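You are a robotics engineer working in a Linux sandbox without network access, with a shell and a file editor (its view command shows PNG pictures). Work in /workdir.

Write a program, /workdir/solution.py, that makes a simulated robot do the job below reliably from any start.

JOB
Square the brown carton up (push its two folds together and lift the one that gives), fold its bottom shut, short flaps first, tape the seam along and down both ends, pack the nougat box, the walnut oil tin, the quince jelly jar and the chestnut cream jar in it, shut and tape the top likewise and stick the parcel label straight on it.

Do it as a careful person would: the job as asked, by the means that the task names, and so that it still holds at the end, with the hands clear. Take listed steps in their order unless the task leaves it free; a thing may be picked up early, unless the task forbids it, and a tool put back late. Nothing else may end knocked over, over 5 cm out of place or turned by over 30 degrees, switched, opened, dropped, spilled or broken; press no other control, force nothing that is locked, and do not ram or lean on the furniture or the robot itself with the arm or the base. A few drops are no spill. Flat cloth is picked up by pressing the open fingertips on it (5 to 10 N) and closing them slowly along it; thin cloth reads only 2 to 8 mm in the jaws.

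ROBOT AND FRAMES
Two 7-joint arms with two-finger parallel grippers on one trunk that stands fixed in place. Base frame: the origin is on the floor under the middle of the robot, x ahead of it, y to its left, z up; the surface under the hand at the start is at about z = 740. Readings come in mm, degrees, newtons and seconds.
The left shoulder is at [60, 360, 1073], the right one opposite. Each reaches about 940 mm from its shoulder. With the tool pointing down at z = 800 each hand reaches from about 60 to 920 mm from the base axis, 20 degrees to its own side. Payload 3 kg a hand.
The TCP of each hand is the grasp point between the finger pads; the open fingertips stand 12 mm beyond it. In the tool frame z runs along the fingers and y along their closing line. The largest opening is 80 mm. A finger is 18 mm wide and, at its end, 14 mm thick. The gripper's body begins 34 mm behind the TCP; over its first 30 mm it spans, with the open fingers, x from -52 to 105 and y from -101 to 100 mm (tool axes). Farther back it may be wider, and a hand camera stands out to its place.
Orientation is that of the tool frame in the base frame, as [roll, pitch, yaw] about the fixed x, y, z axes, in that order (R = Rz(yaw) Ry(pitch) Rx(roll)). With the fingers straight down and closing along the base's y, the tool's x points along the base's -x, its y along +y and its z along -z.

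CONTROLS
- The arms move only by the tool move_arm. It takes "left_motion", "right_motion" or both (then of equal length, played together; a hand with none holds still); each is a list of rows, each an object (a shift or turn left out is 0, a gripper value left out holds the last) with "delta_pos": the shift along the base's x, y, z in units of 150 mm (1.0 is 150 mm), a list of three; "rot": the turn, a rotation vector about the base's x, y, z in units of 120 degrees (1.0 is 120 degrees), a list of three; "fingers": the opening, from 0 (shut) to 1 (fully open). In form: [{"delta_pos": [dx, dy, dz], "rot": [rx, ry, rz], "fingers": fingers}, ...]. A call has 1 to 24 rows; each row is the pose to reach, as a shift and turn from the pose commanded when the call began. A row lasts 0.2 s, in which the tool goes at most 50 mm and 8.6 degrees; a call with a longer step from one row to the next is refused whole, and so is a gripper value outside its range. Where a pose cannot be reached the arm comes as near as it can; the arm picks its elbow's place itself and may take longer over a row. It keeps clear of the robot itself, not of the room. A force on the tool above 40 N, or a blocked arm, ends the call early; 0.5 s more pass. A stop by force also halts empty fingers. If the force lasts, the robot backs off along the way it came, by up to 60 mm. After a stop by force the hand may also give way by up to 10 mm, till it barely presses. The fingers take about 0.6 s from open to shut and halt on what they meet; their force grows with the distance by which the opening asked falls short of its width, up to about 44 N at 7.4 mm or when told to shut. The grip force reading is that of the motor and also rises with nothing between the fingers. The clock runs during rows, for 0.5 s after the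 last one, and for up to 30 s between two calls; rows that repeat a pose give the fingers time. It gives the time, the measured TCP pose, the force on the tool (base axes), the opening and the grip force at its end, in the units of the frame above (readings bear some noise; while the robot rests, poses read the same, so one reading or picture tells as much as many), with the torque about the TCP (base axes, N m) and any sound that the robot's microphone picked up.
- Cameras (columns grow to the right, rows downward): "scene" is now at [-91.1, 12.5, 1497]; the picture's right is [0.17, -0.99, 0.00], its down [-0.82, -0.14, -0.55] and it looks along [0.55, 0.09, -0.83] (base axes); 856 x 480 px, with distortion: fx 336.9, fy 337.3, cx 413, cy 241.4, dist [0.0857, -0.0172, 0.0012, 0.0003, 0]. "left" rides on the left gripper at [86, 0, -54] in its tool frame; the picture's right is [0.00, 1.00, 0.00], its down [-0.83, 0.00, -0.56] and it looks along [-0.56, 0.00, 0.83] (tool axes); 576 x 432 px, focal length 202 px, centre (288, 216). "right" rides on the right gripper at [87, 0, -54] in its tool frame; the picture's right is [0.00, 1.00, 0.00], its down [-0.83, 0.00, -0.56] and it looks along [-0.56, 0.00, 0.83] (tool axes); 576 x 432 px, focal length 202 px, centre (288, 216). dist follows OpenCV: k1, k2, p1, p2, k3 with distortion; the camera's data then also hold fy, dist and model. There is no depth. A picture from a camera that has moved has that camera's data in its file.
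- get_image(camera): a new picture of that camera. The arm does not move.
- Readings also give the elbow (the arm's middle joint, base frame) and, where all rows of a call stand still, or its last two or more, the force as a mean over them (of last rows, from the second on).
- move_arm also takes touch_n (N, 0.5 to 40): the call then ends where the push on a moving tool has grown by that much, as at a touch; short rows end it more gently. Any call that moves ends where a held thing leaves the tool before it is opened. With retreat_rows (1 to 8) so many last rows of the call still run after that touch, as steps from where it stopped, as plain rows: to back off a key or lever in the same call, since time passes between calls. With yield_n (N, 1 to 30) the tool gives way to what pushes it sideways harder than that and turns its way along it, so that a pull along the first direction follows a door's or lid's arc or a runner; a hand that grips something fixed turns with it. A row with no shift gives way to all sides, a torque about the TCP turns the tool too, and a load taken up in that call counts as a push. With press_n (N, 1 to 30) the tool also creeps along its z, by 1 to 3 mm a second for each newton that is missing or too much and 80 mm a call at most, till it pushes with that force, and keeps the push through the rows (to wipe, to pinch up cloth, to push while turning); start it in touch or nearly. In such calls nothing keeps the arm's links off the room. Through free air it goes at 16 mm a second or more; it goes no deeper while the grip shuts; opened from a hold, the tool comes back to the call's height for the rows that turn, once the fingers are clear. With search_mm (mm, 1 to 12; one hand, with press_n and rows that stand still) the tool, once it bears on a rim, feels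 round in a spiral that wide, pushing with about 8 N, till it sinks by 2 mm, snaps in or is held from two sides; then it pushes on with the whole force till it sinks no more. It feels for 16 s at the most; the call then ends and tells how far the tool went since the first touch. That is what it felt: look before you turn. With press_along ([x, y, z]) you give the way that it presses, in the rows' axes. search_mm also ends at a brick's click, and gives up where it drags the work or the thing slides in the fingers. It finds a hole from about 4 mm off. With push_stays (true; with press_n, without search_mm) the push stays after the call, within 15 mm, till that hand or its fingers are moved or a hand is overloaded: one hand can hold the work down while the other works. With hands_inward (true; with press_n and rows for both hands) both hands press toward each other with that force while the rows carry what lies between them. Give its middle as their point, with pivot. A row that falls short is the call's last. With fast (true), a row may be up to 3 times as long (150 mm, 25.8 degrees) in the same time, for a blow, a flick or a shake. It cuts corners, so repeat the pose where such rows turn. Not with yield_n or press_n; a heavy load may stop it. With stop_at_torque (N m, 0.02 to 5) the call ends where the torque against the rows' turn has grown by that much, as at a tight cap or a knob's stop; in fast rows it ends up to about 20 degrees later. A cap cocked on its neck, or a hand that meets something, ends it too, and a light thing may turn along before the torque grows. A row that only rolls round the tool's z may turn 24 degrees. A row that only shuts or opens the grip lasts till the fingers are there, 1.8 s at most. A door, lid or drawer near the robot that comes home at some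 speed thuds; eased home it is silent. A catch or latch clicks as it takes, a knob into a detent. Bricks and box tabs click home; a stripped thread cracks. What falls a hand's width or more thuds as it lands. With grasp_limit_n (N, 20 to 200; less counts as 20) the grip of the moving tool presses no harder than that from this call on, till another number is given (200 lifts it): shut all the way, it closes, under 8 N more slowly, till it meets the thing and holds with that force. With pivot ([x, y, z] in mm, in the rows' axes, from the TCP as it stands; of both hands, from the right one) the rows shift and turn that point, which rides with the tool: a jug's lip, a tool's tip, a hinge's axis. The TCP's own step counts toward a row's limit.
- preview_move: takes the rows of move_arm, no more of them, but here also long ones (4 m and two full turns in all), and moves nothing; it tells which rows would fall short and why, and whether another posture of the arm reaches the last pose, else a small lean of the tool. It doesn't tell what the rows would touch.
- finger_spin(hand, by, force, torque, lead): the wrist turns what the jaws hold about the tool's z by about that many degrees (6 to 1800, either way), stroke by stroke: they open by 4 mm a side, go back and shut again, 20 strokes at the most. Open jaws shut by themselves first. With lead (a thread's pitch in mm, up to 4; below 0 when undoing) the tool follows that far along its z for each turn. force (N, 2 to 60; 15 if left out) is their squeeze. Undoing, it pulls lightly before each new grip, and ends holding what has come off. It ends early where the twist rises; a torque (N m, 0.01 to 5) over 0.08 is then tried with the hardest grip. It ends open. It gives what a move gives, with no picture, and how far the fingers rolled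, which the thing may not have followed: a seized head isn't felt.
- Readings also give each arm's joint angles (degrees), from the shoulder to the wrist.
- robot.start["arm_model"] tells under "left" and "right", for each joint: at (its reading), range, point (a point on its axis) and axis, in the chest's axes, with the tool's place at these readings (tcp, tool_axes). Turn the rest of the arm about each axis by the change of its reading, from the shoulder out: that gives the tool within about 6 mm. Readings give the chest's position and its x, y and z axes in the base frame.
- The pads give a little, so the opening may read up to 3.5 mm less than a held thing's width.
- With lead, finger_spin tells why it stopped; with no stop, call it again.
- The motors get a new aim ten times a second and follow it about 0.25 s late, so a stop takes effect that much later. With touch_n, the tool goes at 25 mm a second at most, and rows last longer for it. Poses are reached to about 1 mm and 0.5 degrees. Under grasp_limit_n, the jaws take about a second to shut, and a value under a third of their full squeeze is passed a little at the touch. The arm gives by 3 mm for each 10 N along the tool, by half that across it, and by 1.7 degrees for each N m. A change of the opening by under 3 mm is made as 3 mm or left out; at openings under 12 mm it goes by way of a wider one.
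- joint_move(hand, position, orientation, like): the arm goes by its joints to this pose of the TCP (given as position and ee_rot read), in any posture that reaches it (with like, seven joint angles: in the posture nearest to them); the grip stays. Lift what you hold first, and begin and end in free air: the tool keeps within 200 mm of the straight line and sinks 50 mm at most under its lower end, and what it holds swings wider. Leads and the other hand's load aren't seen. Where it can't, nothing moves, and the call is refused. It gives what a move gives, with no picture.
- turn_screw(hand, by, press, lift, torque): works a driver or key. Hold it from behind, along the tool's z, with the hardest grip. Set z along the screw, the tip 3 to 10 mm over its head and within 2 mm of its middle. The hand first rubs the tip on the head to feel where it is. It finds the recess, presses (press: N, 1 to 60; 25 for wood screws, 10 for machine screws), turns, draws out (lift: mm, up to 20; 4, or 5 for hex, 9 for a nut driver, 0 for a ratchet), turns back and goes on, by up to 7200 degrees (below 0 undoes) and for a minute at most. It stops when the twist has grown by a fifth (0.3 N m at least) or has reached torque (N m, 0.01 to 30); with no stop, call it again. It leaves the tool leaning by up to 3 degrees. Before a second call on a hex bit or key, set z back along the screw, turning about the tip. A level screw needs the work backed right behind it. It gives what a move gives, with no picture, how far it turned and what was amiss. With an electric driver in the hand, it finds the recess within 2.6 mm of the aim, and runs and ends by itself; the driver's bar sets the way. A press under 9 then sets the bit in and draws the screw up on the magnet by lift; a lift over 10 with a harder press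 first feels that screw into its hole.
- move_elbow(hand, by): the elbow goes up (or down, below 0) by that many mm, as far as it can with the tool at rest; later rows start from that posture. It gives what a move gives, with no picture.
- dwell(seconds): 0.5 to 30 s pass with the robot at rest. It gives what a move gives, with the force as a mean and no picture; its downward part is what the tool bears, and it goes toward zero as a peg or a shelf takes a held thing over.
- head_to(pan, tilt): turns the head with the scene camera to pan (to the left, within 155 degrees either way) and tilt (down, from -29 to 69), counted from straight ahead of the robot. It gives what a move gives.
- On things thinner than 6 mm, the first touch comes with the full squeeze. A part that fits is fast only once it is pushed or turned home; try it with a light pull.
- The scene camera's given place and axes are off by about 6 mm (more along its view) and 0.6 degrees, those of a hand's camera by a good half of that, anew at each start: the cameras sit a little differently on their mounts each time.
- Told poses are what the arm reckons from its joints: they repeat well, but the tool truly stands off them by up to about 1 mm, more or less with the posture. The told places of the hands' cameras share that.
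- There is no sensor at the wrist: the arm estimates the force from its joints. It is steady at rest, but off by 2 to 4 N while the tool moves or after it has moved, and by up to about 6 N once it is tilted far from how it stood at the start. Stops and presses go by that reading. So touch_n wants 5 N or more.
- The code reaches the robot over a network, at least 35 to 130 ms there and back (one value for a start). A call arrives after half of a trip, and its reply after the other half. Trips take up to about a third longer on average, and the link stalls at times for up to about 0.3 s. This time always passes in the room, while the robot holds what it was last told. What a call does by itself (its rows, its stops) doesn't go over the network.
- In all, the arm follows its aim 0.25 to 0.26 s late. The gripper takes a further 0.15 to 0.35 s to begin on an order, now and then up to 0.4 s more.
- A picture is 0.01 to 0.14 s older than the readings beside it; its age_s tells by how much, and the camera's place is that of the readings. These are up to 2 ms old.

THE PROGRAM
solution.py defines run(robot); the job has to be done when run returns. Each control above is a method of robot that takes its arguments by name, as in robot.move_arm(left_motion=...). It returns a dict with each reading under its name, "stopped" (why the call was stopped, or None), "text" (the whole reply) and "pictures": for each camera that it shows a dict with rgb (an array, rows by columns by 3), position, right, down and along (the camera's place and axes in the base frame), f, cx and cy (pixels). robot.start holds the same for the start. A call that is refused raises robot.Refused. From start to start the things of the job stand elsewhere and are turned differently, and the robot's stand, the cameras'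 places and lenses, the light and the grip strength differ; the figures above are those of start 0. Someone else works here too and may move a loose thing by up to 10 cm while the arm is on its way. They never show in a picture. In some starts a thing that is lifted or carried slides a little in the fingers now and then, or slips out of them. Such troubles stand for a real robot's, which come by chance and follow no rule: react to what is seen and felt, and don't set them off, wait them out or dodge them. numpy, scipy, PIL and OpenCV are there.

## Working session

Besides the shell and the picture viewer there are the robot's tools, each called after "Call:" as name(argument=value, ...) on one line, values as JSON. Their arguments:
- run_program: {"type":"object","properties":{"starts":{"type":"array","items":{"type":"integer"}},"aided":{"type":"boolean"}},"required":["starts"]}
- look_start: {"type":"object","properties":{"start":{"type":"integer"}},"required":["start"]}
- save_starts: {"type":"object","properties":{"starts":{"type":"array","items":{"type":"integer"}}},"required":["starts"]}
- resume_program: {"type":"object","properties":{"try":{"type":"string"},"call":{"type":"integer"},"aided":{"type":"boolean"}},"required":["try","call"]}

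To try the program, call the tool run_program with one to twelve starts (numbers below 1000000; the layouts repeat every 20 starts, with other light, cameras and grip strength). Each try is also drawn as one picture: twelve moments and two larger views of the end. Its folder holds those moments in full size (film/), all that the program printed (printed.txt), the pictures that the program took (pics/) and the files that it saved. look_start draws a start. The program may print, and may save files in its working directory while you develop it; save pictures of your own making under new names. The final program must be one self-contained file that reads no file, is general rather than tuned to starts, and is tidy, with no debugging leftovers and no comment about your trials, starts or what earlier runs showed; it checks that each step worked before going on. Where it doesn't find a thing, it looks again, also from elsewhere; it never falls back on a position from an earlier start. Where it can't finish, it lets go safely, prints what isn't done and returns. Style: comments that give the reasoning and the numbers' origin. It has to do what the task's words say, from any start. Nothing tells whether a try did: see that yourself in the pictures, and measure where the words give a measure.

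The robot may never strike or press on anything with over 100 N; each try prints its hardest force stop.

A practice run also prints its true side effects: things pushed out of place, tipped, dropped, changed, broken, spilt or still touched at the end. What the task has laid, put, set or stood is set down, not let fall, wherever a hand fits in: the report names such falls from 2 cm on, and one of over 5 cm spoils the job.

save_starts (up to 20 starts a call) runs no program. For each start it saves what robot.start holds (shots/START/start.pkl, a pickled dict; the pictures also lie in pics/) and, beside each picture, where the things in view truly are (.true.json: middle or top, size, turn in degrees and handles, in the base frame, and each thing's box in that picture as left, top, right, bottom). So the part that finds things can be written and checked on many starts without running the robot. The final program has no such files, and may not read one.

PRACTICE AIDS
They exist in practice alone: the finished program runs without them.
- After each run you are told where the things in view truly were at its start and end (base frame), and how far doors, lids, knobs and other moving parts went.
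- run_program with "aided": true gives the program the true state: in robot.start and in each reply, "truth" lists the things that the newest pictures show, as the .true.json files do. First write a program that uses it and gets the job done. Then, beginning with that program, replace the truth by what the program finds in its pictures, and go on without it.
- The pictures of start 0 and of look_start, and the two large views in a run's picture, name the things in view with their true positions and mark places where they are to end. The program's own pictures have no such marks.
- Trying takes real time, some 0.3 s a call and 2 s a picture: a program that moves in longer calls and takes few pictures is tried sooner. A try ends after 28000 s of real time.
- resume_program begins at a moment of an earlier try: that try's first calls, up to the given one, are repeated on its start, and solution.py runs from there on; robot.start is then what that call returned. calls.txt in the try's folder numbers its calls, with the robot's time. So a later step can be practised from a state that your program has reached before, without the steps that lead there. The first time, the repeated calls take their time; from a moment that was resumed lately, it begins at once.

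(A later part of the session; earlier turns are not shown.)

Call:
run_program(starts=[108,109,110,111,113,116,117,118,123,134,135,139])

```text
start 108: the program ran to its end; ended at 2220 s after 1179 calls; force stops 0; side effects: none; picture: runs/112_start108/film.png
truly, at the start (base frame, mm): brown carton middle [558.0, -106.0, 742.0], turned -74.0 degrees; nougat box middle [417.0, 208.0, 757.0], turned -9.0 degrees; brown carton inside top [515.0, -118.0, 818.0], turned -74.0 degrees; walnut oil tin middle [427.0, 12.0, 773.0], turned -22.0 degrees; quince jelly jar middle [473.0, 93.0, 771.0], turned 105.0 degrees; chestnut cream jar middle [363.0, 110.0, 771.0], turned 141.0 degrees; parcel label middle [587.0, 123.0, 815.0], turned -93.0 degrees; label feeder middle [625.0, 121.0, 777.0], turned -93.0 degrees; brown carton back wall middle [598.0, -250.0, 751.0], turned to 178.0 degrees (shut 90.0, open 0.0); brown carton back bottom flap middle [513.0, -274.0, 751.0], turned to 0.0 degrees (shut 90.0, open 0.0); brown carton back top flap middle [684.0, -226.0, 751.0], turned to 0.0 degrees (shut 90.0, open 0.0); brown carton left wall middle [548.0, -72.0, 748.0], turned to 2.0 degrees (shut 90.0, open 0.0); brown carton front bottom flap middle [472.0, -130.0, 742.0], turned to 0.0 degrees (shut 90.0, open 0.0); brown carton left bottom flap middle [466.0, -95.0, 748.0], turned to 0.0 degrees (shut 90.0, open 0.0); brown carton front top flap middle [643.0, -82.0, 742.0], turned to 0.0 degrees (shut 90.0, open 0.0); brown carton left top flap middle [630.0, -49.0, 748.0], turned to 0.0 degrees (shut 90.0, open 0.0)
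truly, at the end (base frame, mm): brown carton middle [543.0, -146.0, 792.0], turned -60.0 degrees; parcel label middle [443.0, -200.0, 845.0], turned -151.0 degrees; red tape gun middle [551.0, -580.0, 769.0], turned 5.0 degrees
truly, parts that move: brown carton back wall turns from 90 (shut) to 0 (open) degrees: 178 at the start, 48 to 178 on the way, 90.3 at the end; brown carton back bottom flap turns from 90 (shut) to 0 (open) degrees: 0 at the start, -4.2 to 90 on the way, 90 at the end; brown carton back top flap turns from 90 (shut) to 0 (open) degrees: 0 at the start, -96.4 to 90.1 on the way, 90 at the end; brown carton left wall turns from 90 (shut) to 0 (open) degrees: 2 at the start, 2 to 132 on the way, 89.7 at the end; brown carton front bottom flap turns from 90 (shut) to 0 (open) degrees: 0 at the start, -1.5 to 90 on the way, 90 at the end; brown carton left bottom flap turns from 90 (shut) to 0 (open) degrees: 0 at the start, -0.1 to 108.1 on the way, 89.7 at the end; brown carton front top flap turns from 90 (shut) to 0 (open) degrees: 0 at the start, -92.3 to 90.1 on the way, 89.9 at the end; brown carton left top flap turns from 90 (shut) to 0 (open) degrees: 0 at the start, -16 to 110.7 on the way, 89.7 at the end

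start 109: the program ran to its end; ended at 2232 s after 1168 calls; force stops 0; side effects: none; picture: runs/112_start109/film.png
truly, at the start (base frame, mm): brown carton middle [535.0, -125.0, 742.0], turned -90.0 degrees; nougat box middle [557.0, 164.0, 757.0], turned 108.0 degrees; brown carton inside top [490.0, -125.0, 818.0], turned -90.0 degrees; walnut oil tin middle [568.0, 49.0, 773.0], turned 64.0 degrees; quince jelly jar middle [472.0, 117.0, 771.0], turned 51.0 degrees; chestnut cream jar middle [472.0, 238.0, 771.0], turned -177.0 degrees; parcel label middle [643.0, 110.0, 815.0], turned -90.0 degrees; label feeder middle [681.0, 110.0, 777.0], turned -90.0 degrees; brown carton back wall middle [535.0, -275.0, 751.0], turned to 178.0 degrees (shut 90.0, open 0.0); brown carton back top flap middle [624.0, -275.0, 751.0], turned to 0.0 degrees (shut 90.0, open 0.0); brown carton back bottom flap middle [446.0, -275.0, 751.0], turned to 0.0 degrees (shut 90.0, open 0.0); brown carton left wall middle [535.0, -90.0, 748.0], turned to 2.0 degrees (shut 90.0, open 0.0); brown carton front top flap middle [624.0, -125.0, 742.0], turned to 0.0 degrees (shut 90.0, open 0.0); brown carton front bottom flap middle [446.0, -125.0, 742.0], turned to 0.0 degrees (shut 90.0, open 0.0); brown carton left top flap middle [620.0, -90.0, 748.0], turned to 0.0 degrees (shut 90.0, open 0.0); brown carton left bottom flap middle [450.0, -90.0, 748.0], turned to 0.0 degrees (shut 90.0, open 0.0)
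truly, at the end (base frame, mm): brown carton middle [537.0, -142.0, 792.0], turned -56.0 degrees; parcel label middle [443.0, -202.0, 845.0], turned -146.0 degrees; red tape gun middle [564.0, -525.0, 769.0], turned 10.0 degrees
truly, parts that move: brown carton back wall turns from 90 (shut) to 0 (open) degrees: 178 at the start, 48.1 to 178 on the way, 90.3 at the end; brown carton back top flap turns from 90 (shut) to 0 (open) degrees: 0 at the start, -96.9 to 90 on the way, 90 at the end; brown carton back bottom flap turns from 90 (shut) to 0 (open) degrees: 0 at the start, -2.1 to 90.3 on the way, 90 at the end; brown carton left wall turns from 90 (shut) to 0 (open) degrees: 2 at the start, 2 to 131.9 on the way, 89.7 at the end; brown carton front top flap turns from 90 (shut) to 0 (open) degrees: 0 at the start, -92.1 to 90.1 on the way, 89.9 at the end; brown carton front bottom flap turns from 90 (shut) to 0 (open) degrees: 0 at the start, -1.5 to 90.3 on the way, 90 at the end; brown carton left top flap turns from 90 (shut) to 0 (open) degrees: 0 at the start, -16.3 to 109.9 on the way, 89.7 at the end; brown carton left bottom flap turns from 90 (shut) to 0 (open) degrees: 0 at the start, 0 to 110.6 on the way, 89.7 at the end
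While trying to pack the quince jelly jar: the quince jelly jar has slipped from the fingers
While trying to pack the chestnut cream jar: the chestnut cream jar is not where it seemed to be

start 110: the program ran to its end; ended at 2278 s after 1200 calls; force stops 0; side effects: none; picture: runs/112_start110/film.png
truly, at the start (base frame, mm): brown carton middle [440.0, -174.0, 742.0], turned -81.0 degrees; nougat box middle [280.0, 222.0, 757.0], turned -166.0 degrees; brown carton inside top [396.0, -181.0, 818.0], turned -81.0 degrees; walnut oil tin middle [450.0, -11.0, 773.0], turned -171.0 degrees; quince jelly jar middle [378.0, 68.0, 771.0], turned 121.0 degrees; chestnut cream jar middle [289.0, 86.0, 771.0], turned 14.0 degrees; parcel label middle [536.0, 139.0, 815.0], turned -101.0 degrees; label feeder middle [573.0, 132.0, 777.0], turned -101.0 degrees; brown carton back top flap middle [551.0, -308.0, 751.0], turned to 0.0 degrees (shut 90.0, open 0.0); brown carton back wall middle [464.0, -322.0, 751.0], turned to 178.0 degrees (shut 90.0, open 0.0); brown carton back bottom flap middle [376.0, -336.0, 751.0], turned to 0.0 degrees (shut 90.0, open 0.0); brown carton front top flap middle [528.0, -160.0, 742.0], turned to 0.0 degrees (shut 90.0, open 0.0); brown carton left top flap middle [519.0, -126.0, 748.0], turned to 0.0 degrees (shut 90.0, open 0.0); red tape gun middle [411.0, -544.0, 769.0], turned 11.0 degrees; brown carton left wall middle [435.0, -139.0, 748.0], turned to 2.0 degrees (shut 90.0, open 0.0); brown carton front bottom flap middle [353.0, -188.0, 742.0], turned to 0.0 degrees (shut 90.0, open 0.0)
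truly, at the end (base frame, mm): brown carton middle [537.0, -139.0, 792.0], turned -55.0 degrees; parcel label middle [447.0, -204.0, 845.0], turned -145.0 degrees; red tape gun middle [411.0, -543.0, 769.0], turned 11.0 degrees
truly, parts that move: brown carton back top flap turns from 90 (shut) to 0 (open) degrees: 0 at the start, -93.2 to 90 on the way, 89.9 at the end; brown carton back wall turns from 90 (shut) to 0 (open) degrees: 178 at the start, 47.6 to 178 on the way, 90.3 at the end; brown carton back bottom flap turns from 90 (shut) to 0 (open) degrees: 0 at the start, -0.8 to 90.1 on the way, 90 at the end; brown carton front top flap turns from 90 (shut) to 0 (open) degrees: 0 at the start, -91.1 to 90 on the way, 89.9 at the end; brown carton left top flap turns from 90 (shut) to 0 (open) degrees: 0 at the start, -17.8 to 110.3 on the way, 89.7 at the end; brown carton left wall turns from 90 (shut) to 0 (open) degrees: 2 at the start, 2 to 132.4 on the way, 89.7 at the end; brown carton front bottom flap turns from 90 (shut) to 0 (open) degrees: 0 at the start, -1.4 to 90.2 on the way, 90 at the end; brown carton left bottom flap turns from 90 (shut) to 0 (open) degrees: 0 at the start, 0 to 110.3 on the way, 89.7 at the end

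start 111: the program ran to its end; ended at 2212 s after 1178 calls; force stops 0; side effects: none; picture: runs/112_start111/film.png
truly, at the start (base frame, mm): brown carton middle [425.0, -163.0, 742.0], turned -66.0 degrees; nougat box middle [551.0, 262.0, 757.0], turned 19.0 degrees; brown carton inside top [384.0, -181.0, 818.0], turned -66.0 degrees; walnut oil tin middle [328.0, 67.0, 773.0], turned 89.0 degrees; quince jelly jar middle [387.0, 186.0, 771.0], turned -7.0 degrees; chestnut cream jar middle [310.0, 165.0, 771.0], turned -106.0 degrees; parcel label middle [538.0, 72.0, 815.0], turned -84.0 degrees; brown carton back top flap middle [567.0, -263.0, 751.0], turned to 0.0 degrees (shut 90.0, open 0.0); brown carton front top flap middle [505.0, -126.0, 742.0], turned to 0.0 degrees (shut 90.0, open 0.0); brown carton back wall middle [486.0, -299.0, 751.0], turned to 178.0 degrees (shut 90.0, open 0.0); brown carton left top flap middle [487.0, -96.0, 748.0], turned to 0.0 degrees (shut 90.0, open 0.0); leaflet middle [791.0, -169.0, 873.0], turned -87.0 degrees; brown carton left wall middle [410.0, -131.0, 748.0], turned to 2.0 degrees (shut 90.0, open 0.0); label feeder middle [576.0, 76.0, 777.0], turned -84.0 degrees; brown carton back bottom flap middle [405.0, -336.0, 751.0], turned to 0.0 degrees (shut 90.0, open 0.0); brown carton front bottom flap middle [344.0, -199.0, 742.0], turned to 0.0 degrees (shut 90.0, open 0.0)
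truly, at the end (base frame, mm): brown carton middle [539.0, -137.0, 792.0], turned -54.0 degrees; parcel label middle [445.0, -200.0, 845.0], turned -145.0 degrees; red tape gun middle [564.0, -525.0, 769.0], turned 8.0 degrees
truly, parts that move: brown carton back top flap turns from 90 (shut) to 0 (open) degrees: 0 at the start, -99.4 to 90.1 on the way, 90 at the end; brown carton front top flap turns from 90 (shut) to 0 (open) degrees: 0 at the start, -94.4 to 90 on the way, 89.9 at the end; brown carton back wall turns from 90 (shut) to 0 (open) degrees: 178 at the start, 47.6 to 178 on the way, 90.2 at the end; brown carton left top flap turns from 90 (shut) to 0 (open) degrees: 0 at the start, -20.1 to 109.8 on the way, 89.7 at the end; brown carton left wall turns from 90 (shut) to 0 (open) degrees: 2 at the start, 2 to 132.4 on the way, 89.8 at the end; brown carton back bottom flap turns from 90 (shut) to 0 (open) degrees: 0 at the start, -2.3 to 90 on the way, 90 at the end; brown carton front bottom flap turns from 90 (shut) to 0 (open) degrees: 0 at the start, -1.5 to 90.1 on the way, 90 at the end; brown carton left bottom flap turns from 90 (shut) to 0 (open) degrees: 0 at the start, 0 to 110.2 on the way, 89.7 at the end
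While trying to pack the chestnut cream jar: the chestnut cream jar is not where it seemed to be
While working with the tape gun: the tape gun is not where it seemed to be

start 113: the program ran to its end; ended at 2304 s after 1236 calls; force stops 0; side effects: none; picture: runs/112_start113/film.png
truly, at the start (base frame, mm): brown carton middle [505.0, -144.0, 742.0], turned -99.0 degrees; nougat box middle [505.0, 42.0, 757.0], turned -88.0 degrees; brown carton inside top [461.0, -137.0, 818.0], turned -99.0 degrees; walnut oil tin middle [653.0, 49.0, 773.0], turned -62.0 degrees; quince jelly jar middle [424.0, 49.0, 771.0], turned -25.0 degrees; chestnut cream jar middle [472.0, 179.0, 771.0], turned -13.0 degrees; parcel label middle [598.0, 186.0, 815.0], turned -77.0 degrees; label feeder middle [635.0, 194.0, 777.0], turned -77.0 degrees; brown carton back top flap middle [569.0, -306.0, 751.0], turned to 0.0 degrees (shut 90.0, open 0.0); brown carton back wall middle [481.0, -292.0, 751.0], turned to 178.0 degrees (shut 90.0, open 0.0); brown carton front top flap middle [592.0, -158.0, 742.0], turned to 0.0 degrees (shut 90.0, open 0.0); brown carton left top flap middle [594.0, -122.0, 748.0], turned to 0.0 degrees (shut 90.0, open 0.0); brown carton left wall middle [510.0, -109.0, 748.0], turned to 2.0 degrees (shut 90.0, open 0.0); brown carton back bottom flap middle [393.0, -278.0, 751.0], turned to 0.0 degrees (shut 90.0, open 0.0); brown carton front bottom flap middle [417.0, -130.0, 742.0], turned to 0.0 degrees (shut 90.0, open 0.0); brown carton left bottom flap middle [426.0, -96.0, 748.0], turned to 0.0 degrees (shut 90.0, open 0.0)
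truly, at the end (base frame, mm): brown carton middle [535.0, -147.0, 792.0], turned -59.0 degrees; parcel label middle [436.0, -201.0, 845.0], turned -149.0 degrees; red tape gun middle [555.0, -549.0, 769.0], turned 18.0 degrees
truly, parts that move: brown carton back top flap turns from 90 (shut) to 0 (open) degrees: 0 at the start, -97.3 to 89.9 on the way, 89.9 at the end; brown carton back wall turns from 90 (shut) to 0 (open) degrees: 178 at the start, 48.2 to 178 on the way, 90.3 at the end; brown carton front top flap turns from 90 (shut) to 0 (open) degrees: 0 at the start, -94.2 to 90 on the way, 89.8 at the end; brown carton left top flap turns from 90 (shut) to 0 (open) degrees: 0 at the start, -15.4 to 109.5 on the way, 89.7 at the end; brown carton left wall turns from 90 (shut) to 0 (open) degrees: 2 at the start, 2 to 131.8 on the way, 89.7 at the end; brown carton back bottom flap turns from 90 (shut) to 0 (open) degrees: 0 at the start, -1.5 to 90.1 on the way, 90 at the end; brown carton front bottom flap turns from 90 (shut) to 0 (open) degrees: 0 at the start, -1.4 to 90.1 on the way, 90 at the end; brown carton left bottom flap turns from 90 (shut) to 0 (open) degrees: 0 at the start, -0.1 to 105.1 on the way, 89.7 at the end

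start 116: the program ran to its end; ended at 2282 s after 1251 calls; force stops 0; side effects: none; picture: runs/112_start116/film.png
truly, at the start (base frame, mm): brown carton middle [385.0, -75.0, 742.0], turned -90.0 degrees; nougat box middle [395.0, 267.0, 757.0], turned 75.0 degrees; brown carton inside top [340.0, -75.0, 818.0], turned -90.0 degrees; walnut oil tin middle [292.0, 268.0, 773.0], turned 108.0 degrees; quince jelly jar middle [290.0, 110.0, 771.0], turned -90.0 degrees; chestnut cream jar middle [390.0, 139.0, 771.0], turned 113.0 degrees; parcel label middle [493.0, 160.0, 815.0], turned -90.0 degrees; leaflet middle [734.0, -150.0, 873.0], turned -90.0 degrees; brown carton front top flap middle [474.0, -75.0, 742.0], turned to 0.0 degrees (shut 90.0, open 0.0); brown carton left top flap middle [470.0, -40.0, 748.0], turned to 0.0 degrees (shut 90.0, open 0.0); label feeder middle [531.0, 160.0, 777.0], turned -90.0 degrees; brown carton back top flap middle [474.0, -225.0, 751.0], turned to 0.0 degrees (shut 90.0, open 0.0); brown carton left wall middle [385.0, -40.0, 748.0], turned to 2.0 degrees (shut 90.0, open 0.0); brown carton back wall middle [385.0, -225.0, 751.0], turned to 178.0 degrees (shut 90.0, open 0.0)
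truly, at the end (base frame, mm): brown carton middle [518.0, -143.0, 792.0], turned -56.0 degrees; parcel label middle [423.0, -203.0, 845.0], turned -146.0 degrees; red tape gun middle [417.0, -475.0, 769.0], turned 10.0 degrees
truly, parts that move: brown carton front top flap turns from 90 (shut) to 0 (open) degrees: 0 at the start, -91.5 to 90 on the way, 89.8 at the end; brown carton left top flap turns from 90 (shut) to 0 (open) degrees: 0 at the start, -18.9 to 109.9 on the way, 89.7 at the end; brown carton back top flap turns from 90 (shut) to 0 (open) degrees: 0 at the start, -91.4 to 89.9 on the way, 89.9 at the end; brown carton left wall turns from 90 (shut) to 0 (open) degrees: 2 at the start, 2 to 132.4 on the way, 89.7 at the end; brown carton back wall turns from 90 (shut) to 0 (open) degrees: 178 at the start, 47.6 to 178 on the way, 90.3 at the end; brown carton back bottom flap turns from 90 (shut) to 0 (open) degrees: 0 at the start, -0.4 to 90 on the way, 89.9 at the end; brown carton right wall turns from 90 (shut) to 0 (open) degrees: 2 at the start, 2 to 132.4 on the way, 89.7 at the end; brown carton front bottom flap turns from 90 (shut) to 0 (open) degrees: 0 at the start, -2.9 to 90.1 on the way, 90 at the end
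While working with the tape gun: stopped in row 10 (right hand): the held thing left the tool; the commanded pose is now the measured one

start 117: the program ran to its end; ended at 2055 s after 1105 calls; force stops 0; side effects: none; picture: runs/112_start117/film.png
truly, at the start (base frame, mm): brown carton middle [525.0, -28.0, 742.0], turned -81.0 degrees; nougat box middle [374.0, 145.0, 757.0], turned -99.0 degrees; brown carton inside top [481.0, -35.0, 818.0], turned -81.0 degrees; walnut oil tin middle [482.0, 168.0, 773.0], turned 150.0 degrees; quince jelly jar middle [427.0, 378.0, 771.0], turned -137.0 degrees; chestnut cream jar middle [539.0, 259.0, 771.0], turned 123.0 degrees; parcel label middle [653.0, 197.0, 815.0], turned -96.0 degrees; leaflet middle [793.0, -116.0, 873.0], turned -88.0 degrees; brown carton back top flap middle [637.0, -161.0, 751.0], turned to 0.0 degrees (shut 90.0, open 0.0); brown carton back wall middle [550.0, -176.0, 751.0], turned to 178.0 degrees (shut 90.0, open 0.0); brown carton front top flap middle [613.0, -13.0, 742.0], turned to 0.0 degrees (shut 90.0, open 0.0); brown carton back bottom flap middle [462.0, -190.0, 751.0], turned to 0.0 degrees (shut 90.0, open 0.0); brown carton left top flap middle [604.0, 21.0, 748.0], turned to 0.0 degrees (shut 90.0, open 0.0); brown carton left wall middle [520.0, 7.0, 748.0], turned to 2.0 degrees (shut 90.0, open 0.0); red tape gun middle [598.0, -434.0, 769.0], turned -1.0 degrees; brown carton front bottom flap middle [438.0, -42.0, 742.0], turned to 0.0 degrees (shut 90.0, open 0.0)
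truly, at the end (base frame, mm): brown carton middle [542.0, -146.0, 792.0], turned -59.0 degrees; parcel label middle [447.0, -203.0, 845.0], turned -149.0 degrees
truly, parts that move: brown carton back top flap turns from 90 (shut) to 0 (open) degrees: 0 at the start, -97.7 to 90 on the way, 90 at the end; brown carton back wall turns from 90 (shut) to 0 (open) degrees: 178 at the start, 48 to 178 on the way, 90.3 at the end; brown carton front top flap turns from 90 (shut) to 0 (open) degrees: 0 at the start, -94.5 to 90 on the way, 89.9 at the end; brown carton back bottom flap turns from 90 (shut) to 0 (open) degrees: 0 at the start, -2.2 to 90 on the way, 90 at the end; brown carton left top flap turns from 90 (shut) to 0 (open) degrees: 0 at the start, -15.6 to 109.8 on the way, 89.7 at the end; brown carton left wall turns from 90 (shut) to 0 (open) degrees: 2 at the start, 2 to 132 on the way, 89.7 at the end; brown carton front bottom flap turns from 90 (shut) to 0 (open) degrees: 0 at the start, -1.9 to 90 on the way, 90 at the end; brown carton right wall turns from 90 (shut) to 0 (open) degrees: 2 at the start, 2 to 132 on the way, 89.7 at the end

start 118: the program ran to its end; ended at 2314 s after 1204 calls; force stops 0; side effects: none; picture: runs/112_start118/film.png
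truly, at the start (base frame, mm): brown carton middle [535.0, -176.0, 742.0], turned -71.0 degrees; nougat box middle [608.0, 236.0, 757.0], turned -176.0 degrees; brown carton inside top [493.0, -191.0, 818.0], turned -71.0 degrees; walnut oil tin middle [439.0, 30.0, 773.0], turned -167.0 degrees; quince jelly jar middle [475.0, 275.0, 771.0], turned -117.0 degrees; chestnut cream jar middle [482.0, 122.0, 771.0], turned -70.0 degrees; parcel label middle [660.0, 105.0, 815.0], turned -90.0 degrees; label feeder middle [698.0, 105.0, 777.0], turned -90.0 degrees; brown carton back wall middle [583.0, -319.0, 751.0], turned to 178.0 degrees (shut 90.0, open 0.0); brown carton back top flap middle [667.0, -290.0, 751.0], turned to 0.0 degrees (shut 90.0, open 0.0); brown carton back bottom flap middle [499.0, -347.0, 751.0], turned to 0.0 degrees (shut 90.0, open 0.0); red tape gun middle [653.0, -528.0, 769.0], turned 13.0 degrees; brown carton front top flap middle [620.0, -148.0, 742.0], turned to 0.0 degrees (shut 90.0, open 0.0); brown carton left wall middle [524.0, -143.0, 748.0], turned to 2.0 degrees (shut 90.0, open 0.0); brown carton front bottom flap middle [451.0, -205.0, 742.0], turned to 0.0 degrees (shut 90.0, open 0.0); brown carton left top flap middle [605.0, -116.0, 748.0], turned to 0.0 degrees (shut 90.0, open 0.0)
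truly, at the end (base frame, mm): brown carton middle [546.0, -140.0, 792.0], turned -55.0 degrees; parcel label middle [450.0, -202.0, 845.0], turned -145.0 degrees
truly, parts that move: brown carton back wall turns from 90 (shut) to 0 (open) degrees: 178 at the start, 47.7 to 178 on the way, 90.2 at the end; brown carton back top flap turns from 90 (shut) to 0 (open) degrees: 0 at the start, -99 to 90 on the way, 89.9 at the end; brown carton back bottom flap turns from 90 (shut) to 0 (open) degrees: 0 at the start, -1.9 to 90.1 on the way, 90 at the end; brown carton front top flap turns from 90 (shut) to 0 (open) degrees: 0 at the start, -93.7 to 90 on the way, 89.9 at the end; brown carton left wall turns from 90 (shut) to 0 (open) degrees: 2 at the start, 2 to 132.3 on the way, 89.8 at the end; brown carton front bottom flap turns from 90 (shut) to 0 (open) degrees: 0 at the start, -1.6 to 90.2 on the way, 90 at the end; brown carton left top flap turns from 90 (shut) to 0 (open) degrees: 0 at the start, -20 to 110.6 on the way, 89.7 at the end; brown carton left bottom flap turns from 90 (shut) to 0 (open) degrees: 0 at the start, 0 to 110.2 on the way, 89.7 at the end
While working with the tape gun: the tape gun is not where it seemed to be

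start 123: the program ran to its end; ended at 2016 s after 1101 calls; force stops 0; side effects: none; picture: runs/112_start123/film.png
truly, at the start (base frame, mm): brown carton middle [559.0, -110.0, 742.0], turned -111.0 degrees; nougat box middle [510.0, 194.0, 757.0], turned 128.0 degrees; brown carton inside top [518.0, -94.0, 818.0], turned -111.0 degrees; walnut oil tin middle [547.0, 72.0, 773.0], turned -87.0 degrees; quince jelly jar middle [422.0, 58.0, 771.0], turned -117.0 degrees; chestnut cream jar middle [396.0, 141.0, 771.0], turned -4.0 degrees; parcel label middle [637.0, 147.0, 815.0], turned -115.0 degrees; brown carton back wall middle [504.0, -250.0, 751.0], turned to 178.0 degrees (shut 90.0, open 0.0); brown carton back top flap middle [587.0, -282.0, 751.0], turned to 0.0 degrees (shut 90.0, open 0.0); label feeder middle [672.0, 131.0, 777.0], turned -115.0 degrees; brown carton back bottom flap middle [422.0, -217.0, 751.0], turned to 0.0 degrees (shut 90.0, open 0.0); brown carton front top flap middle [642.0, -143.0, 742.0], turned to 0.0 degrees (shut 90.0, open 0.0); brown carton left wall middle [572.0, -77.0, 748.0], turned to 2.0 degrees (shut 90.0, open 0.0); brown carton left top flap middle [651.0, -108.0, 748.0], turned to 0.0 degrees (shut 90.0, open 0.0); brown carton front bottom flap middle [477.0, -78.0, 742.0], turned to 0.0 degrees (shut 90.0, open 0.0); brown carton left bottom flap middle [493.0, -46.0, 748.0], turned to 0.0 degrees (shut 90.0, open 0.0)
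truly, at the end (base frame, mm): brown carton middle [537.0, -142.0, 792.0], turned -56.0 degrees; parcel label middle [443.0, -205.0, 845.0], turned -147.0 degrees; red tape gun middle [582.0, -508.0, 769.0], turned 2.0 degrees
truly, parts that move: brown carton back wall turns from 90 (shut) to 0 (open) degrees: 178 at the start, 48.3 to 178 on the way, 90.2 at the end; brown carton back top flap turns from 90 (shut) to 0 (open) degrees: 0 at the start, -94.3 to 90 on the way, 89.9 at the end; brown carton back bottom flap turns from 90 (shut) to 0 (open) degrees: 0 at the start, -1.3 to 90 on the way, 90 at the end; brown carton front top flap turns from 90 (shut) to 0 (open) degrees: 0 at the start, -91.5 to 90 on the way, 89.9 at the end; brown carton left wall turns from 90 (shut) to 0 (open) degrees: 2 at the start, 2 to 131.7 on the way, 89.8 at the end; brown carton left top flap turns from 90 (shut) to 0 (open) degrees: 0 at the start, -16.2 to 109.8 on the way, 89.7 at the end; brown carton front bottom flap turns from 90 (shut) to 0 (open) degrees: 0 at the start, -1.5 to 90 on the way, 90 at the end; brown carton left bottom flap turns from 90 (shut) to 0 (open) degrees: 0 at the start, 0 to 109.4 on the way, 89.7 at the end

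start 134: the program ran to its end; ended at 2323 s after 1199 calls; force stops 0; side effects: none; picture: runs/112_start134/film.png
truly, at the start (base frame, mm): brown carton middle [385.0, -175.0, 742.0], turned -90.0 degrees; nougat box middle [349.0, 55.0, 757.0], turned 97.0 degrees; brown carton inside top [340.0, -175.0, 818.0], turned -90.0 degrees; walnut oil tin middle [287.0, 76.0, 773.0], turned 100.0 degrees; quince jelly jar middle [496.0, 162.0, 771.0], turned -3.0 degrees; chestnut cream jar middle [259.0, 161.0, 771.0], turned 148.0 degrees; parcel label middle [493.0, 60.0, 815.0], turned -90.0 degrees; label feeder middle [531.0, 60.0, 777.0], turned -90.0 degrees; leaflet middle [734.0, -250.0, 873.0], turned -90.0 degrees; brown carton back top flap middle [474.0, -325.0, 751.0], turned to 0.0 degrees (shut 90.0, open 0.0); brown carton back wall middle [385.0, -325.0, 751.0], turned to 178.0 degrees (shut 90.0, open 0.0); brown carton front top flap middle [474.0, -175.0, 742.0], turned to 0.0 degrees (shut 90.0, open 0.0); brown carton left top flap middle [470.0, -140.0, 748.0], turned to 0.0 degrees (shut 90.0, open 0.0); red tape gun middle [414.0, -576.0, 769.0], turned 10.0 degrees; brown carton back bottom flap middle [296.0, -325.0, 751.0], turned to 0.0 degrees (shut 90.0, open 0.0); brown carton left wall middle [385.0, -140.0, 748.0], turned to 2.0 degrees (shut 90.0, open 0.0)
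truly, at the end (base frame, mm): brown carton middle [519.0, -142.0, 792.0], turned -56.0 degrees; parcel label middle [427.0, -206.0, 845.0], turned -146.0 degrees; red tape gun middle [414.0, -576.0, 769.0], turned 10.0 degrees
truly, parts that move: brown carton back top flap turns from 90 (shut) to 0 (open) degrees: 0 at the start, -98.6 to 90 on the way, 90 at the end; brown carton back wall turns from 90 (shut) to 0 (open) degrees: 178 at the start, 47.9 to 178 on the way, 90.3 at the end; brown carton front top flap turns from 90 (shut) to 0 (open) degrees: 0 at the start, -92 to 90.1 on the way, 89.9 at the end; brown carton left top flap turns from 90 (shut) to 0 (open) degrees: 0 at the start, -20 to 109.7 on the way, 89.7 at the end; brown carton back bottom flap turns from 90 (shut) to 0 (open) degrees: 0 at the start, -3.8 to 90 on the way, 90 at the end; brown carton left wall turns from 90 (shut) to 0 (open) degrees: 2 at the start, 2 to 132.1 on the way, 89.7 at the end; brown carton right wall turns from 90 (shut) to 0 (open) degrees: 2 at the start, 2 to 132.1 on the way, 89.7 at the end; brown carton front bottom flap turns from 90 (shut) to 0 (open) degrees: 0 at the start, -1.5 to 90.1 on the way, 90 at the end

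start 135: the program ran to its end; ended at 2320 s after 1265 calls; force stops 0; side effects: none; picture: runs/112_start135/film.png
truly, at the start (base frame, mm): brown carton middle [488.0, -181.0, 742.0], turned -96.0 degrees; nougat box middle [538.0, 51.0, 757.0], turned -99.0 degrees; brown carton inside top [444.0, -176.0, 818.0], turned -96.0 degrees; walnut oil tin middle [598.0, 160.0, 773.0], turned -86.0 degrees; quince jelly jar middle [450.0, 1.0, 771.0], turned -47.0 degrees; chestnut cream jar middle [445.0, 171.0, 771.0], turned 69.0 degrees; parcel label middle [646.0, 21.0, 815.0], turned -65.0 degrees; brown carton front top flap middle [577.0, -190.0, 742.0], turned to 0.0 degrees (shut 90.0, open 0.0); brown carton back top flap middle [561.0, -339.0, 751.0], turned to 0.0 degrees (shut 90.0, open 0.0); brown carton left top flap middle [577.0, -155.0, 748.0], turned to 0.0 degrees (shut 90.0, open 0.0); brown carton back wall middle [472.0, -330.0, 751.0], turned to 178.0 degrees (shut 90.0, open 0.0); brown carton left wall middle [492.0, -146.0, 748.0], turned to 2.0 degrees (shut 90.0, open 0.0); brown carton front bottom flap middle [400.0, -171.0, 742.0], turned to 0.0 degrees (shut 90.0, open 0.0); brown carton left bottom flap middle [408.0, -137.0, 748.0], turned to 0.0 degrees (shut 90.0, open 0.0); brown carton back bottom flap middle [384.0, -320.0, 751.0], turned to 0.0 degrees (shut 90.0, open 0.0); label feeder middle [680.0, 37.0, 777.0], turned -65.0 degrees
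truly, at the end (base frame, mm): parcel label middle [427.0, -297.0, 845.0], turned -175.0 degrees; brown carton right top flap middle [471.0, -365.0, 839.0], turned to 89.7 degrees (shut 90.0, open 0.0); brown carton right wall middle [474.0, -403.0, 792.0], turned to 89.8 degrees (shut 90.0, open 0.0); red tape gun middle [595.0, -615.0, 769.0], turned -8.0 degrees; brown carton back top flap middle [427.0, -295.0, 843.0], turned to 90.0 degrees (shut 90.0, open 0.0)
truly, parts that move: brown carton front top flap turns from 90 (shut) to 0 (open) degrees: 0 at the start, -91 to 90.1 on the way, 89.8 at the end; brown carton back top flap turns from 90 (shut) to 0 (open) degrees: 0 at the start, -94.7 to 90 on the way, 90 at the end; brown carton left top flap turns from 90 (shut) to 0 (open) degrees: 0 at the start, -15.7 to 109.6 on the way, 89.7 at the end; brown carton back wall turns from 90 (shut) to 0 (open) degrees: 178 at the start, 48.1 to 178 on the way, 90.2 at the end; brown carton left wall turns from 90 (shut) to 0 (open) degrees: 2 at the start, 2 to 131.9 on the way, 89.8 at the end; brown carton front bottom flap turns from 90 (shut) to 0 (open) degrees: 0 at the start, -1.4 to 90.1 on the way, 90 at the end; brown carton left bottom flap turns from 90 (shut) to 0 (open) degrees: 0 at the start, -0.1 to 109.9 on the way, 89.7 at the end; brown carton back bottom flap turns from 90 (shut) to 0 (open) degrees: 0 at the start, -3.6 to 90 on the way, 90 at the end
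While trying to pack the nougat box: the nougat box is not where it seemed to be

start 139: the program ran to its end; ended at 2416 s after 1308 calls; force stops 0; side effects: none; picture: runs/112_start139/film.png
truly, at the start (base frame, mm): brown carton middle [682.0, -180.0, 742.0], turned -85.0 degrees; nougat box middle [628.0, 192.0, 757.0], turned -124.0 degrees; brown carton inside top [638.0, -184.0, 818.0], turned -85.0 degrees; walnut oil tin middle [710.0, -11.0, 773.0], turned 135.0 degrees; quince jelly jar middle [561.0, 6.0, 771.0], turned -175.0 degrees; chestnut cream jar middle [623.0, 78.0, 771.0], turned 85.0 degrees; parcel label middle [737.0, 149.0, 815.0], turned -97.0 degrees; label feeder middle [774.0, 144.0, 777.0], turned -97.0 degrees; brown carton left bottom flap middle [594.0, -152.0, 748.0], turned to 0.0 degrees (shut 90.0, open 0.0); brown carton front bottom flap middle [594.0, -188.0, 742.0], turned to 0.0 degrees (shut 90.0, open 0.0); brown carton back bottom flap middle [607.0, -337.0, 751.0], turned to 0.0 degrees (shut 90.0, open 0.0); brown carton left wall middle [679.0, -145.0, 748.0], turned to 2.0 degrees (shut 90.0, open 0.0); brown carton right bottom flap middle [614.0, -372.0, 744.0], turned to -0.0 degrees (shut 90.0, open 0.0); brown carton back wall middle [696.0, -329.0, 751.0], turned to 178.0 degrees (shut 90.0, open 0.0); brown carton left top flap middle [764.0, -137.0, 748.0], turned to 0.0 degrees (shut 90.0, open 0.0); brown carton front top flap middle [771.0, -172.0, 742.0], turned to 0.0 degrees (shut 90.0, open 0.0)
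truly, at the end (base frame, mm): brown carton middle [640.0, -144.0, 792.0], turned -56.0 degrees; parcel label middle [547.0, -207.0, 845.0], turned -145.0 degrees
truly, parts that move: brown carton left bottom flap turns from 90 (shut) to 0 (open) degrees: 0 at the start, 0 to 109 on the way, 89.7 at the end; brown carton front bottom flap turns from 90 (shut) to 0 (open) degrees: 0 at the start, -1 to 90.1 on the way, 90 at the end; brown carton back bottom flap turns from 90 (shut) to 0 (open) degrees: 0 at the start, -2.4 to 90 on the way, 90 at the end; brown carton left wall turns from 90 (shut) to 0 (open) degrees: 2 at the start, 2 to 132.3 on the way, 89.6 at the end; brown carton right bottom flap turns from 90 (shut) to 0 (open) degrees: -0 at the start, -0 to 105.2 on the way, 89.7 at the end; brown carton back wall turns from 90 (shut) to 0 (open) degrees: 178 at the start, 47.7 to 178 on the way, 90.4 at the end; brown carton left top flap turns from 90 (shut) to 0 (open) degrees: 0 at the start, 0 to 109.7 on the way, 89.7 at the end; brown carton front top flap turns from 90 (shut) to 0 (open) degrees: 0 at the start, -93.7 to 90.1 on the way, 89.9 at the end
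While trying to tape the seam: left hand out of reach, approached as far as the arm can: row 8 (row 8: the arm would meet the other arm; short by 9.0 mm and 1.0 degrees)
```

```bash
cd /workdir; cp solution.py dev/clean_112.py; [ -d dev/src_112 ] || cp -r src dev/src_112; ls runs | grep ^112; ls runs/112_start109; ls runs/112_start109/film; ls runs/112_start109/pics | wc -l; cat runs/112_start109/printed.txt | head -50
```

```text
112_start108
112_start109
112_start110
112_start111
112_start113
112_start116
112_start117
112_start118
112_start123
112_start134
112_start135
112_start139
calls.txt
film
film.png
pics
printed.txt
solution.py
00_0s.png
01_116s.png
02_259s.png
03_535s.png
04_733s.png
05_999s.png
06_1270s.png
07_1583s.png
08_1833s.png
09_1947s.png
10_2182s.png
11_2232s.png
336
While trying to pack the quince jelly jar: the quince jelly jar has slipped from the fingers
While trying to pack the chestnut cream jar: the chestnut cream jar is not where it seemed to be
```

View /workdir/runs/112_start109/film.png

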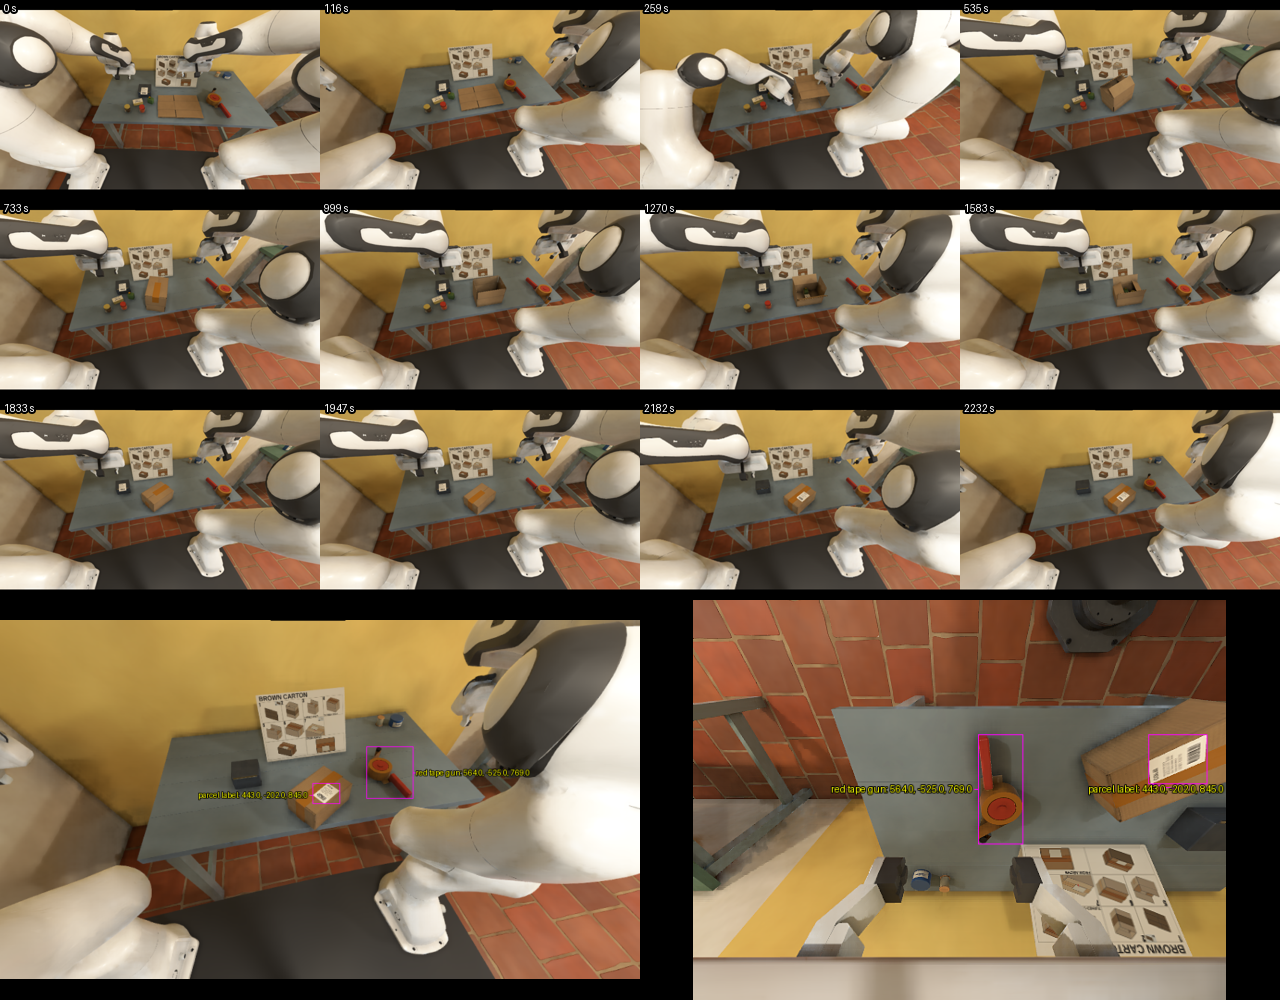

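```bash
cd /workdir; cat dev/mont.py; wc -l runs/112_start109/calls.txt; sed -n 1,5p runs/112_start109/calls.txt; ls runs/112_start109/pics | grep png | tr '\n' ' '
```

```text
import sys,glob,cv2,numpy as np
run=sys.argv[1]; w=int(sys.argv[2]); cols=int(sys.argv[3]); ims=[]
for n in sys.argv[4:]:
    p=glob.glob('/workdir/runs/%s/%s'%(run,n if '/' in n else 'pics/%03d_*.png'%int(n)))[0]
    im=cv2.resize(cv2.imread(p),(w,w*3//4),interpolation=cv2.INTER_AREA); cv2.putText(im,p.split('/')[-1],(2,14),0,.5,(0,255,255)); ims.append(im)
while len(ims)%cols and len(ims)>cols: ims.append(ims[0]*0)
cv2.imwrite('/workdir/v/a.png',np.vstack([np.hstack(ims[i:i+cols]) for i in range(0,len(ims),cols)]))
1168 runs/112_start109/calls.txt
1 1.6 s move_arm
2 2.9 s move_arm
3 4.9 s joint_move
4 7.2 s joint_move
5 8.7 s head_to
000_left.png 000_right.png 000_scene.png 008_scene.png 010_left.png 012_right.png 017_right.png 024_right.png 030_right.png 036_right.png 044_left.png 051_left.png 057_left.png 063_left.png 069_left.png 074_right.png 076_scene.png 082_right.png 097_right.png 099_scene.png 1001_scene.png 1003_left.png 1005_right.png 1021_scene.png 1023_left.png 1025_right.png 1041_scene.png 1043_left.png 1045_right.png 1056_right.png 1060_right.png 1064_right.png 1078_right.png 1092_right.png 1107_right.png 1112_scene.png 1114_left.png 1116_right.png 1120_scene.png 1122_left.png 1124_right.png 1129_left.png 1186_scene.png 1188_left.png 1190_right.png 1194_right.png 1196_scene.png 1201_right.png 1213_right.png 1215_scene.png 121_scene.png 123_left.png 125_right.png 146_scene.png 148_left.png 150_right.png 178_scene.png 180_left.png 182_right.png 200_scene.png 202_left.png 204_right.png 237_scene.png 239_left.png 241_right.png 270_scene.png 272_left.png 274_right.png 294_scene.png 296_left.png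 298_right.png 309_right.png 313_right.png 317_right.png 331_right.png 346_right.png 361_right.png 366_scene.png 368_left.png 370_right.png 374_scene.png 376_left.png 378_right.png 395_scene.png 397_left.png 399_right.png 415_scene.png 417_left.png 419_right.png 435_scene.png 437_left.png 439_right.png 450_right.png 454_right.png 459_right.png 471_right.png 486_right.png 501_right.png 506_scene.png 508_left.png 510_right.png 514_scene.png 516_left.png 518_right.png 534_scene.png 536_left.png 538_right.png 552_scene.png 554_left.png 556_right.png 570_scene.png 572_left.png 574_right.png 608_scene.png 610_left.png 612_right.png 618_left.png 634_scene.png 636_left.png 638_right.png 645_left.png 659_scene.png 661_left.png 663_right.png 669_left.png 683_scene.png 685_left.png 687_right.png 694_right.png 707_scene.png 709_left.png 711_right.png 718_right.png 731_scene.png 733_left.png 735_right.png 742_right.png 753_scene.png 755_left.png 757_right.png 764_right.png 778_scene.png 780_left.png 782_right.png 815_scene.png 817_left.png 819_right.png 850_scene.png 852_left.png 854_right.png 880_scene.png 882_left.png 884_right.png 903_scene.png 905_left.png 907_right.png 917_right.png 921_right.png 925_right.png 938_right.png 953_right.png 968_right.png 973_scene.png 975_left.png 977_right.png 981_scene.png 983_left.png 985_right.png 
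```

```bash
cd /workdir; python3 dev/mont.py 112_start109 400 4 612 638 663 669 683 685 687 694 711 718 735 742 757 764 780 782
```

```text
(no output)
```

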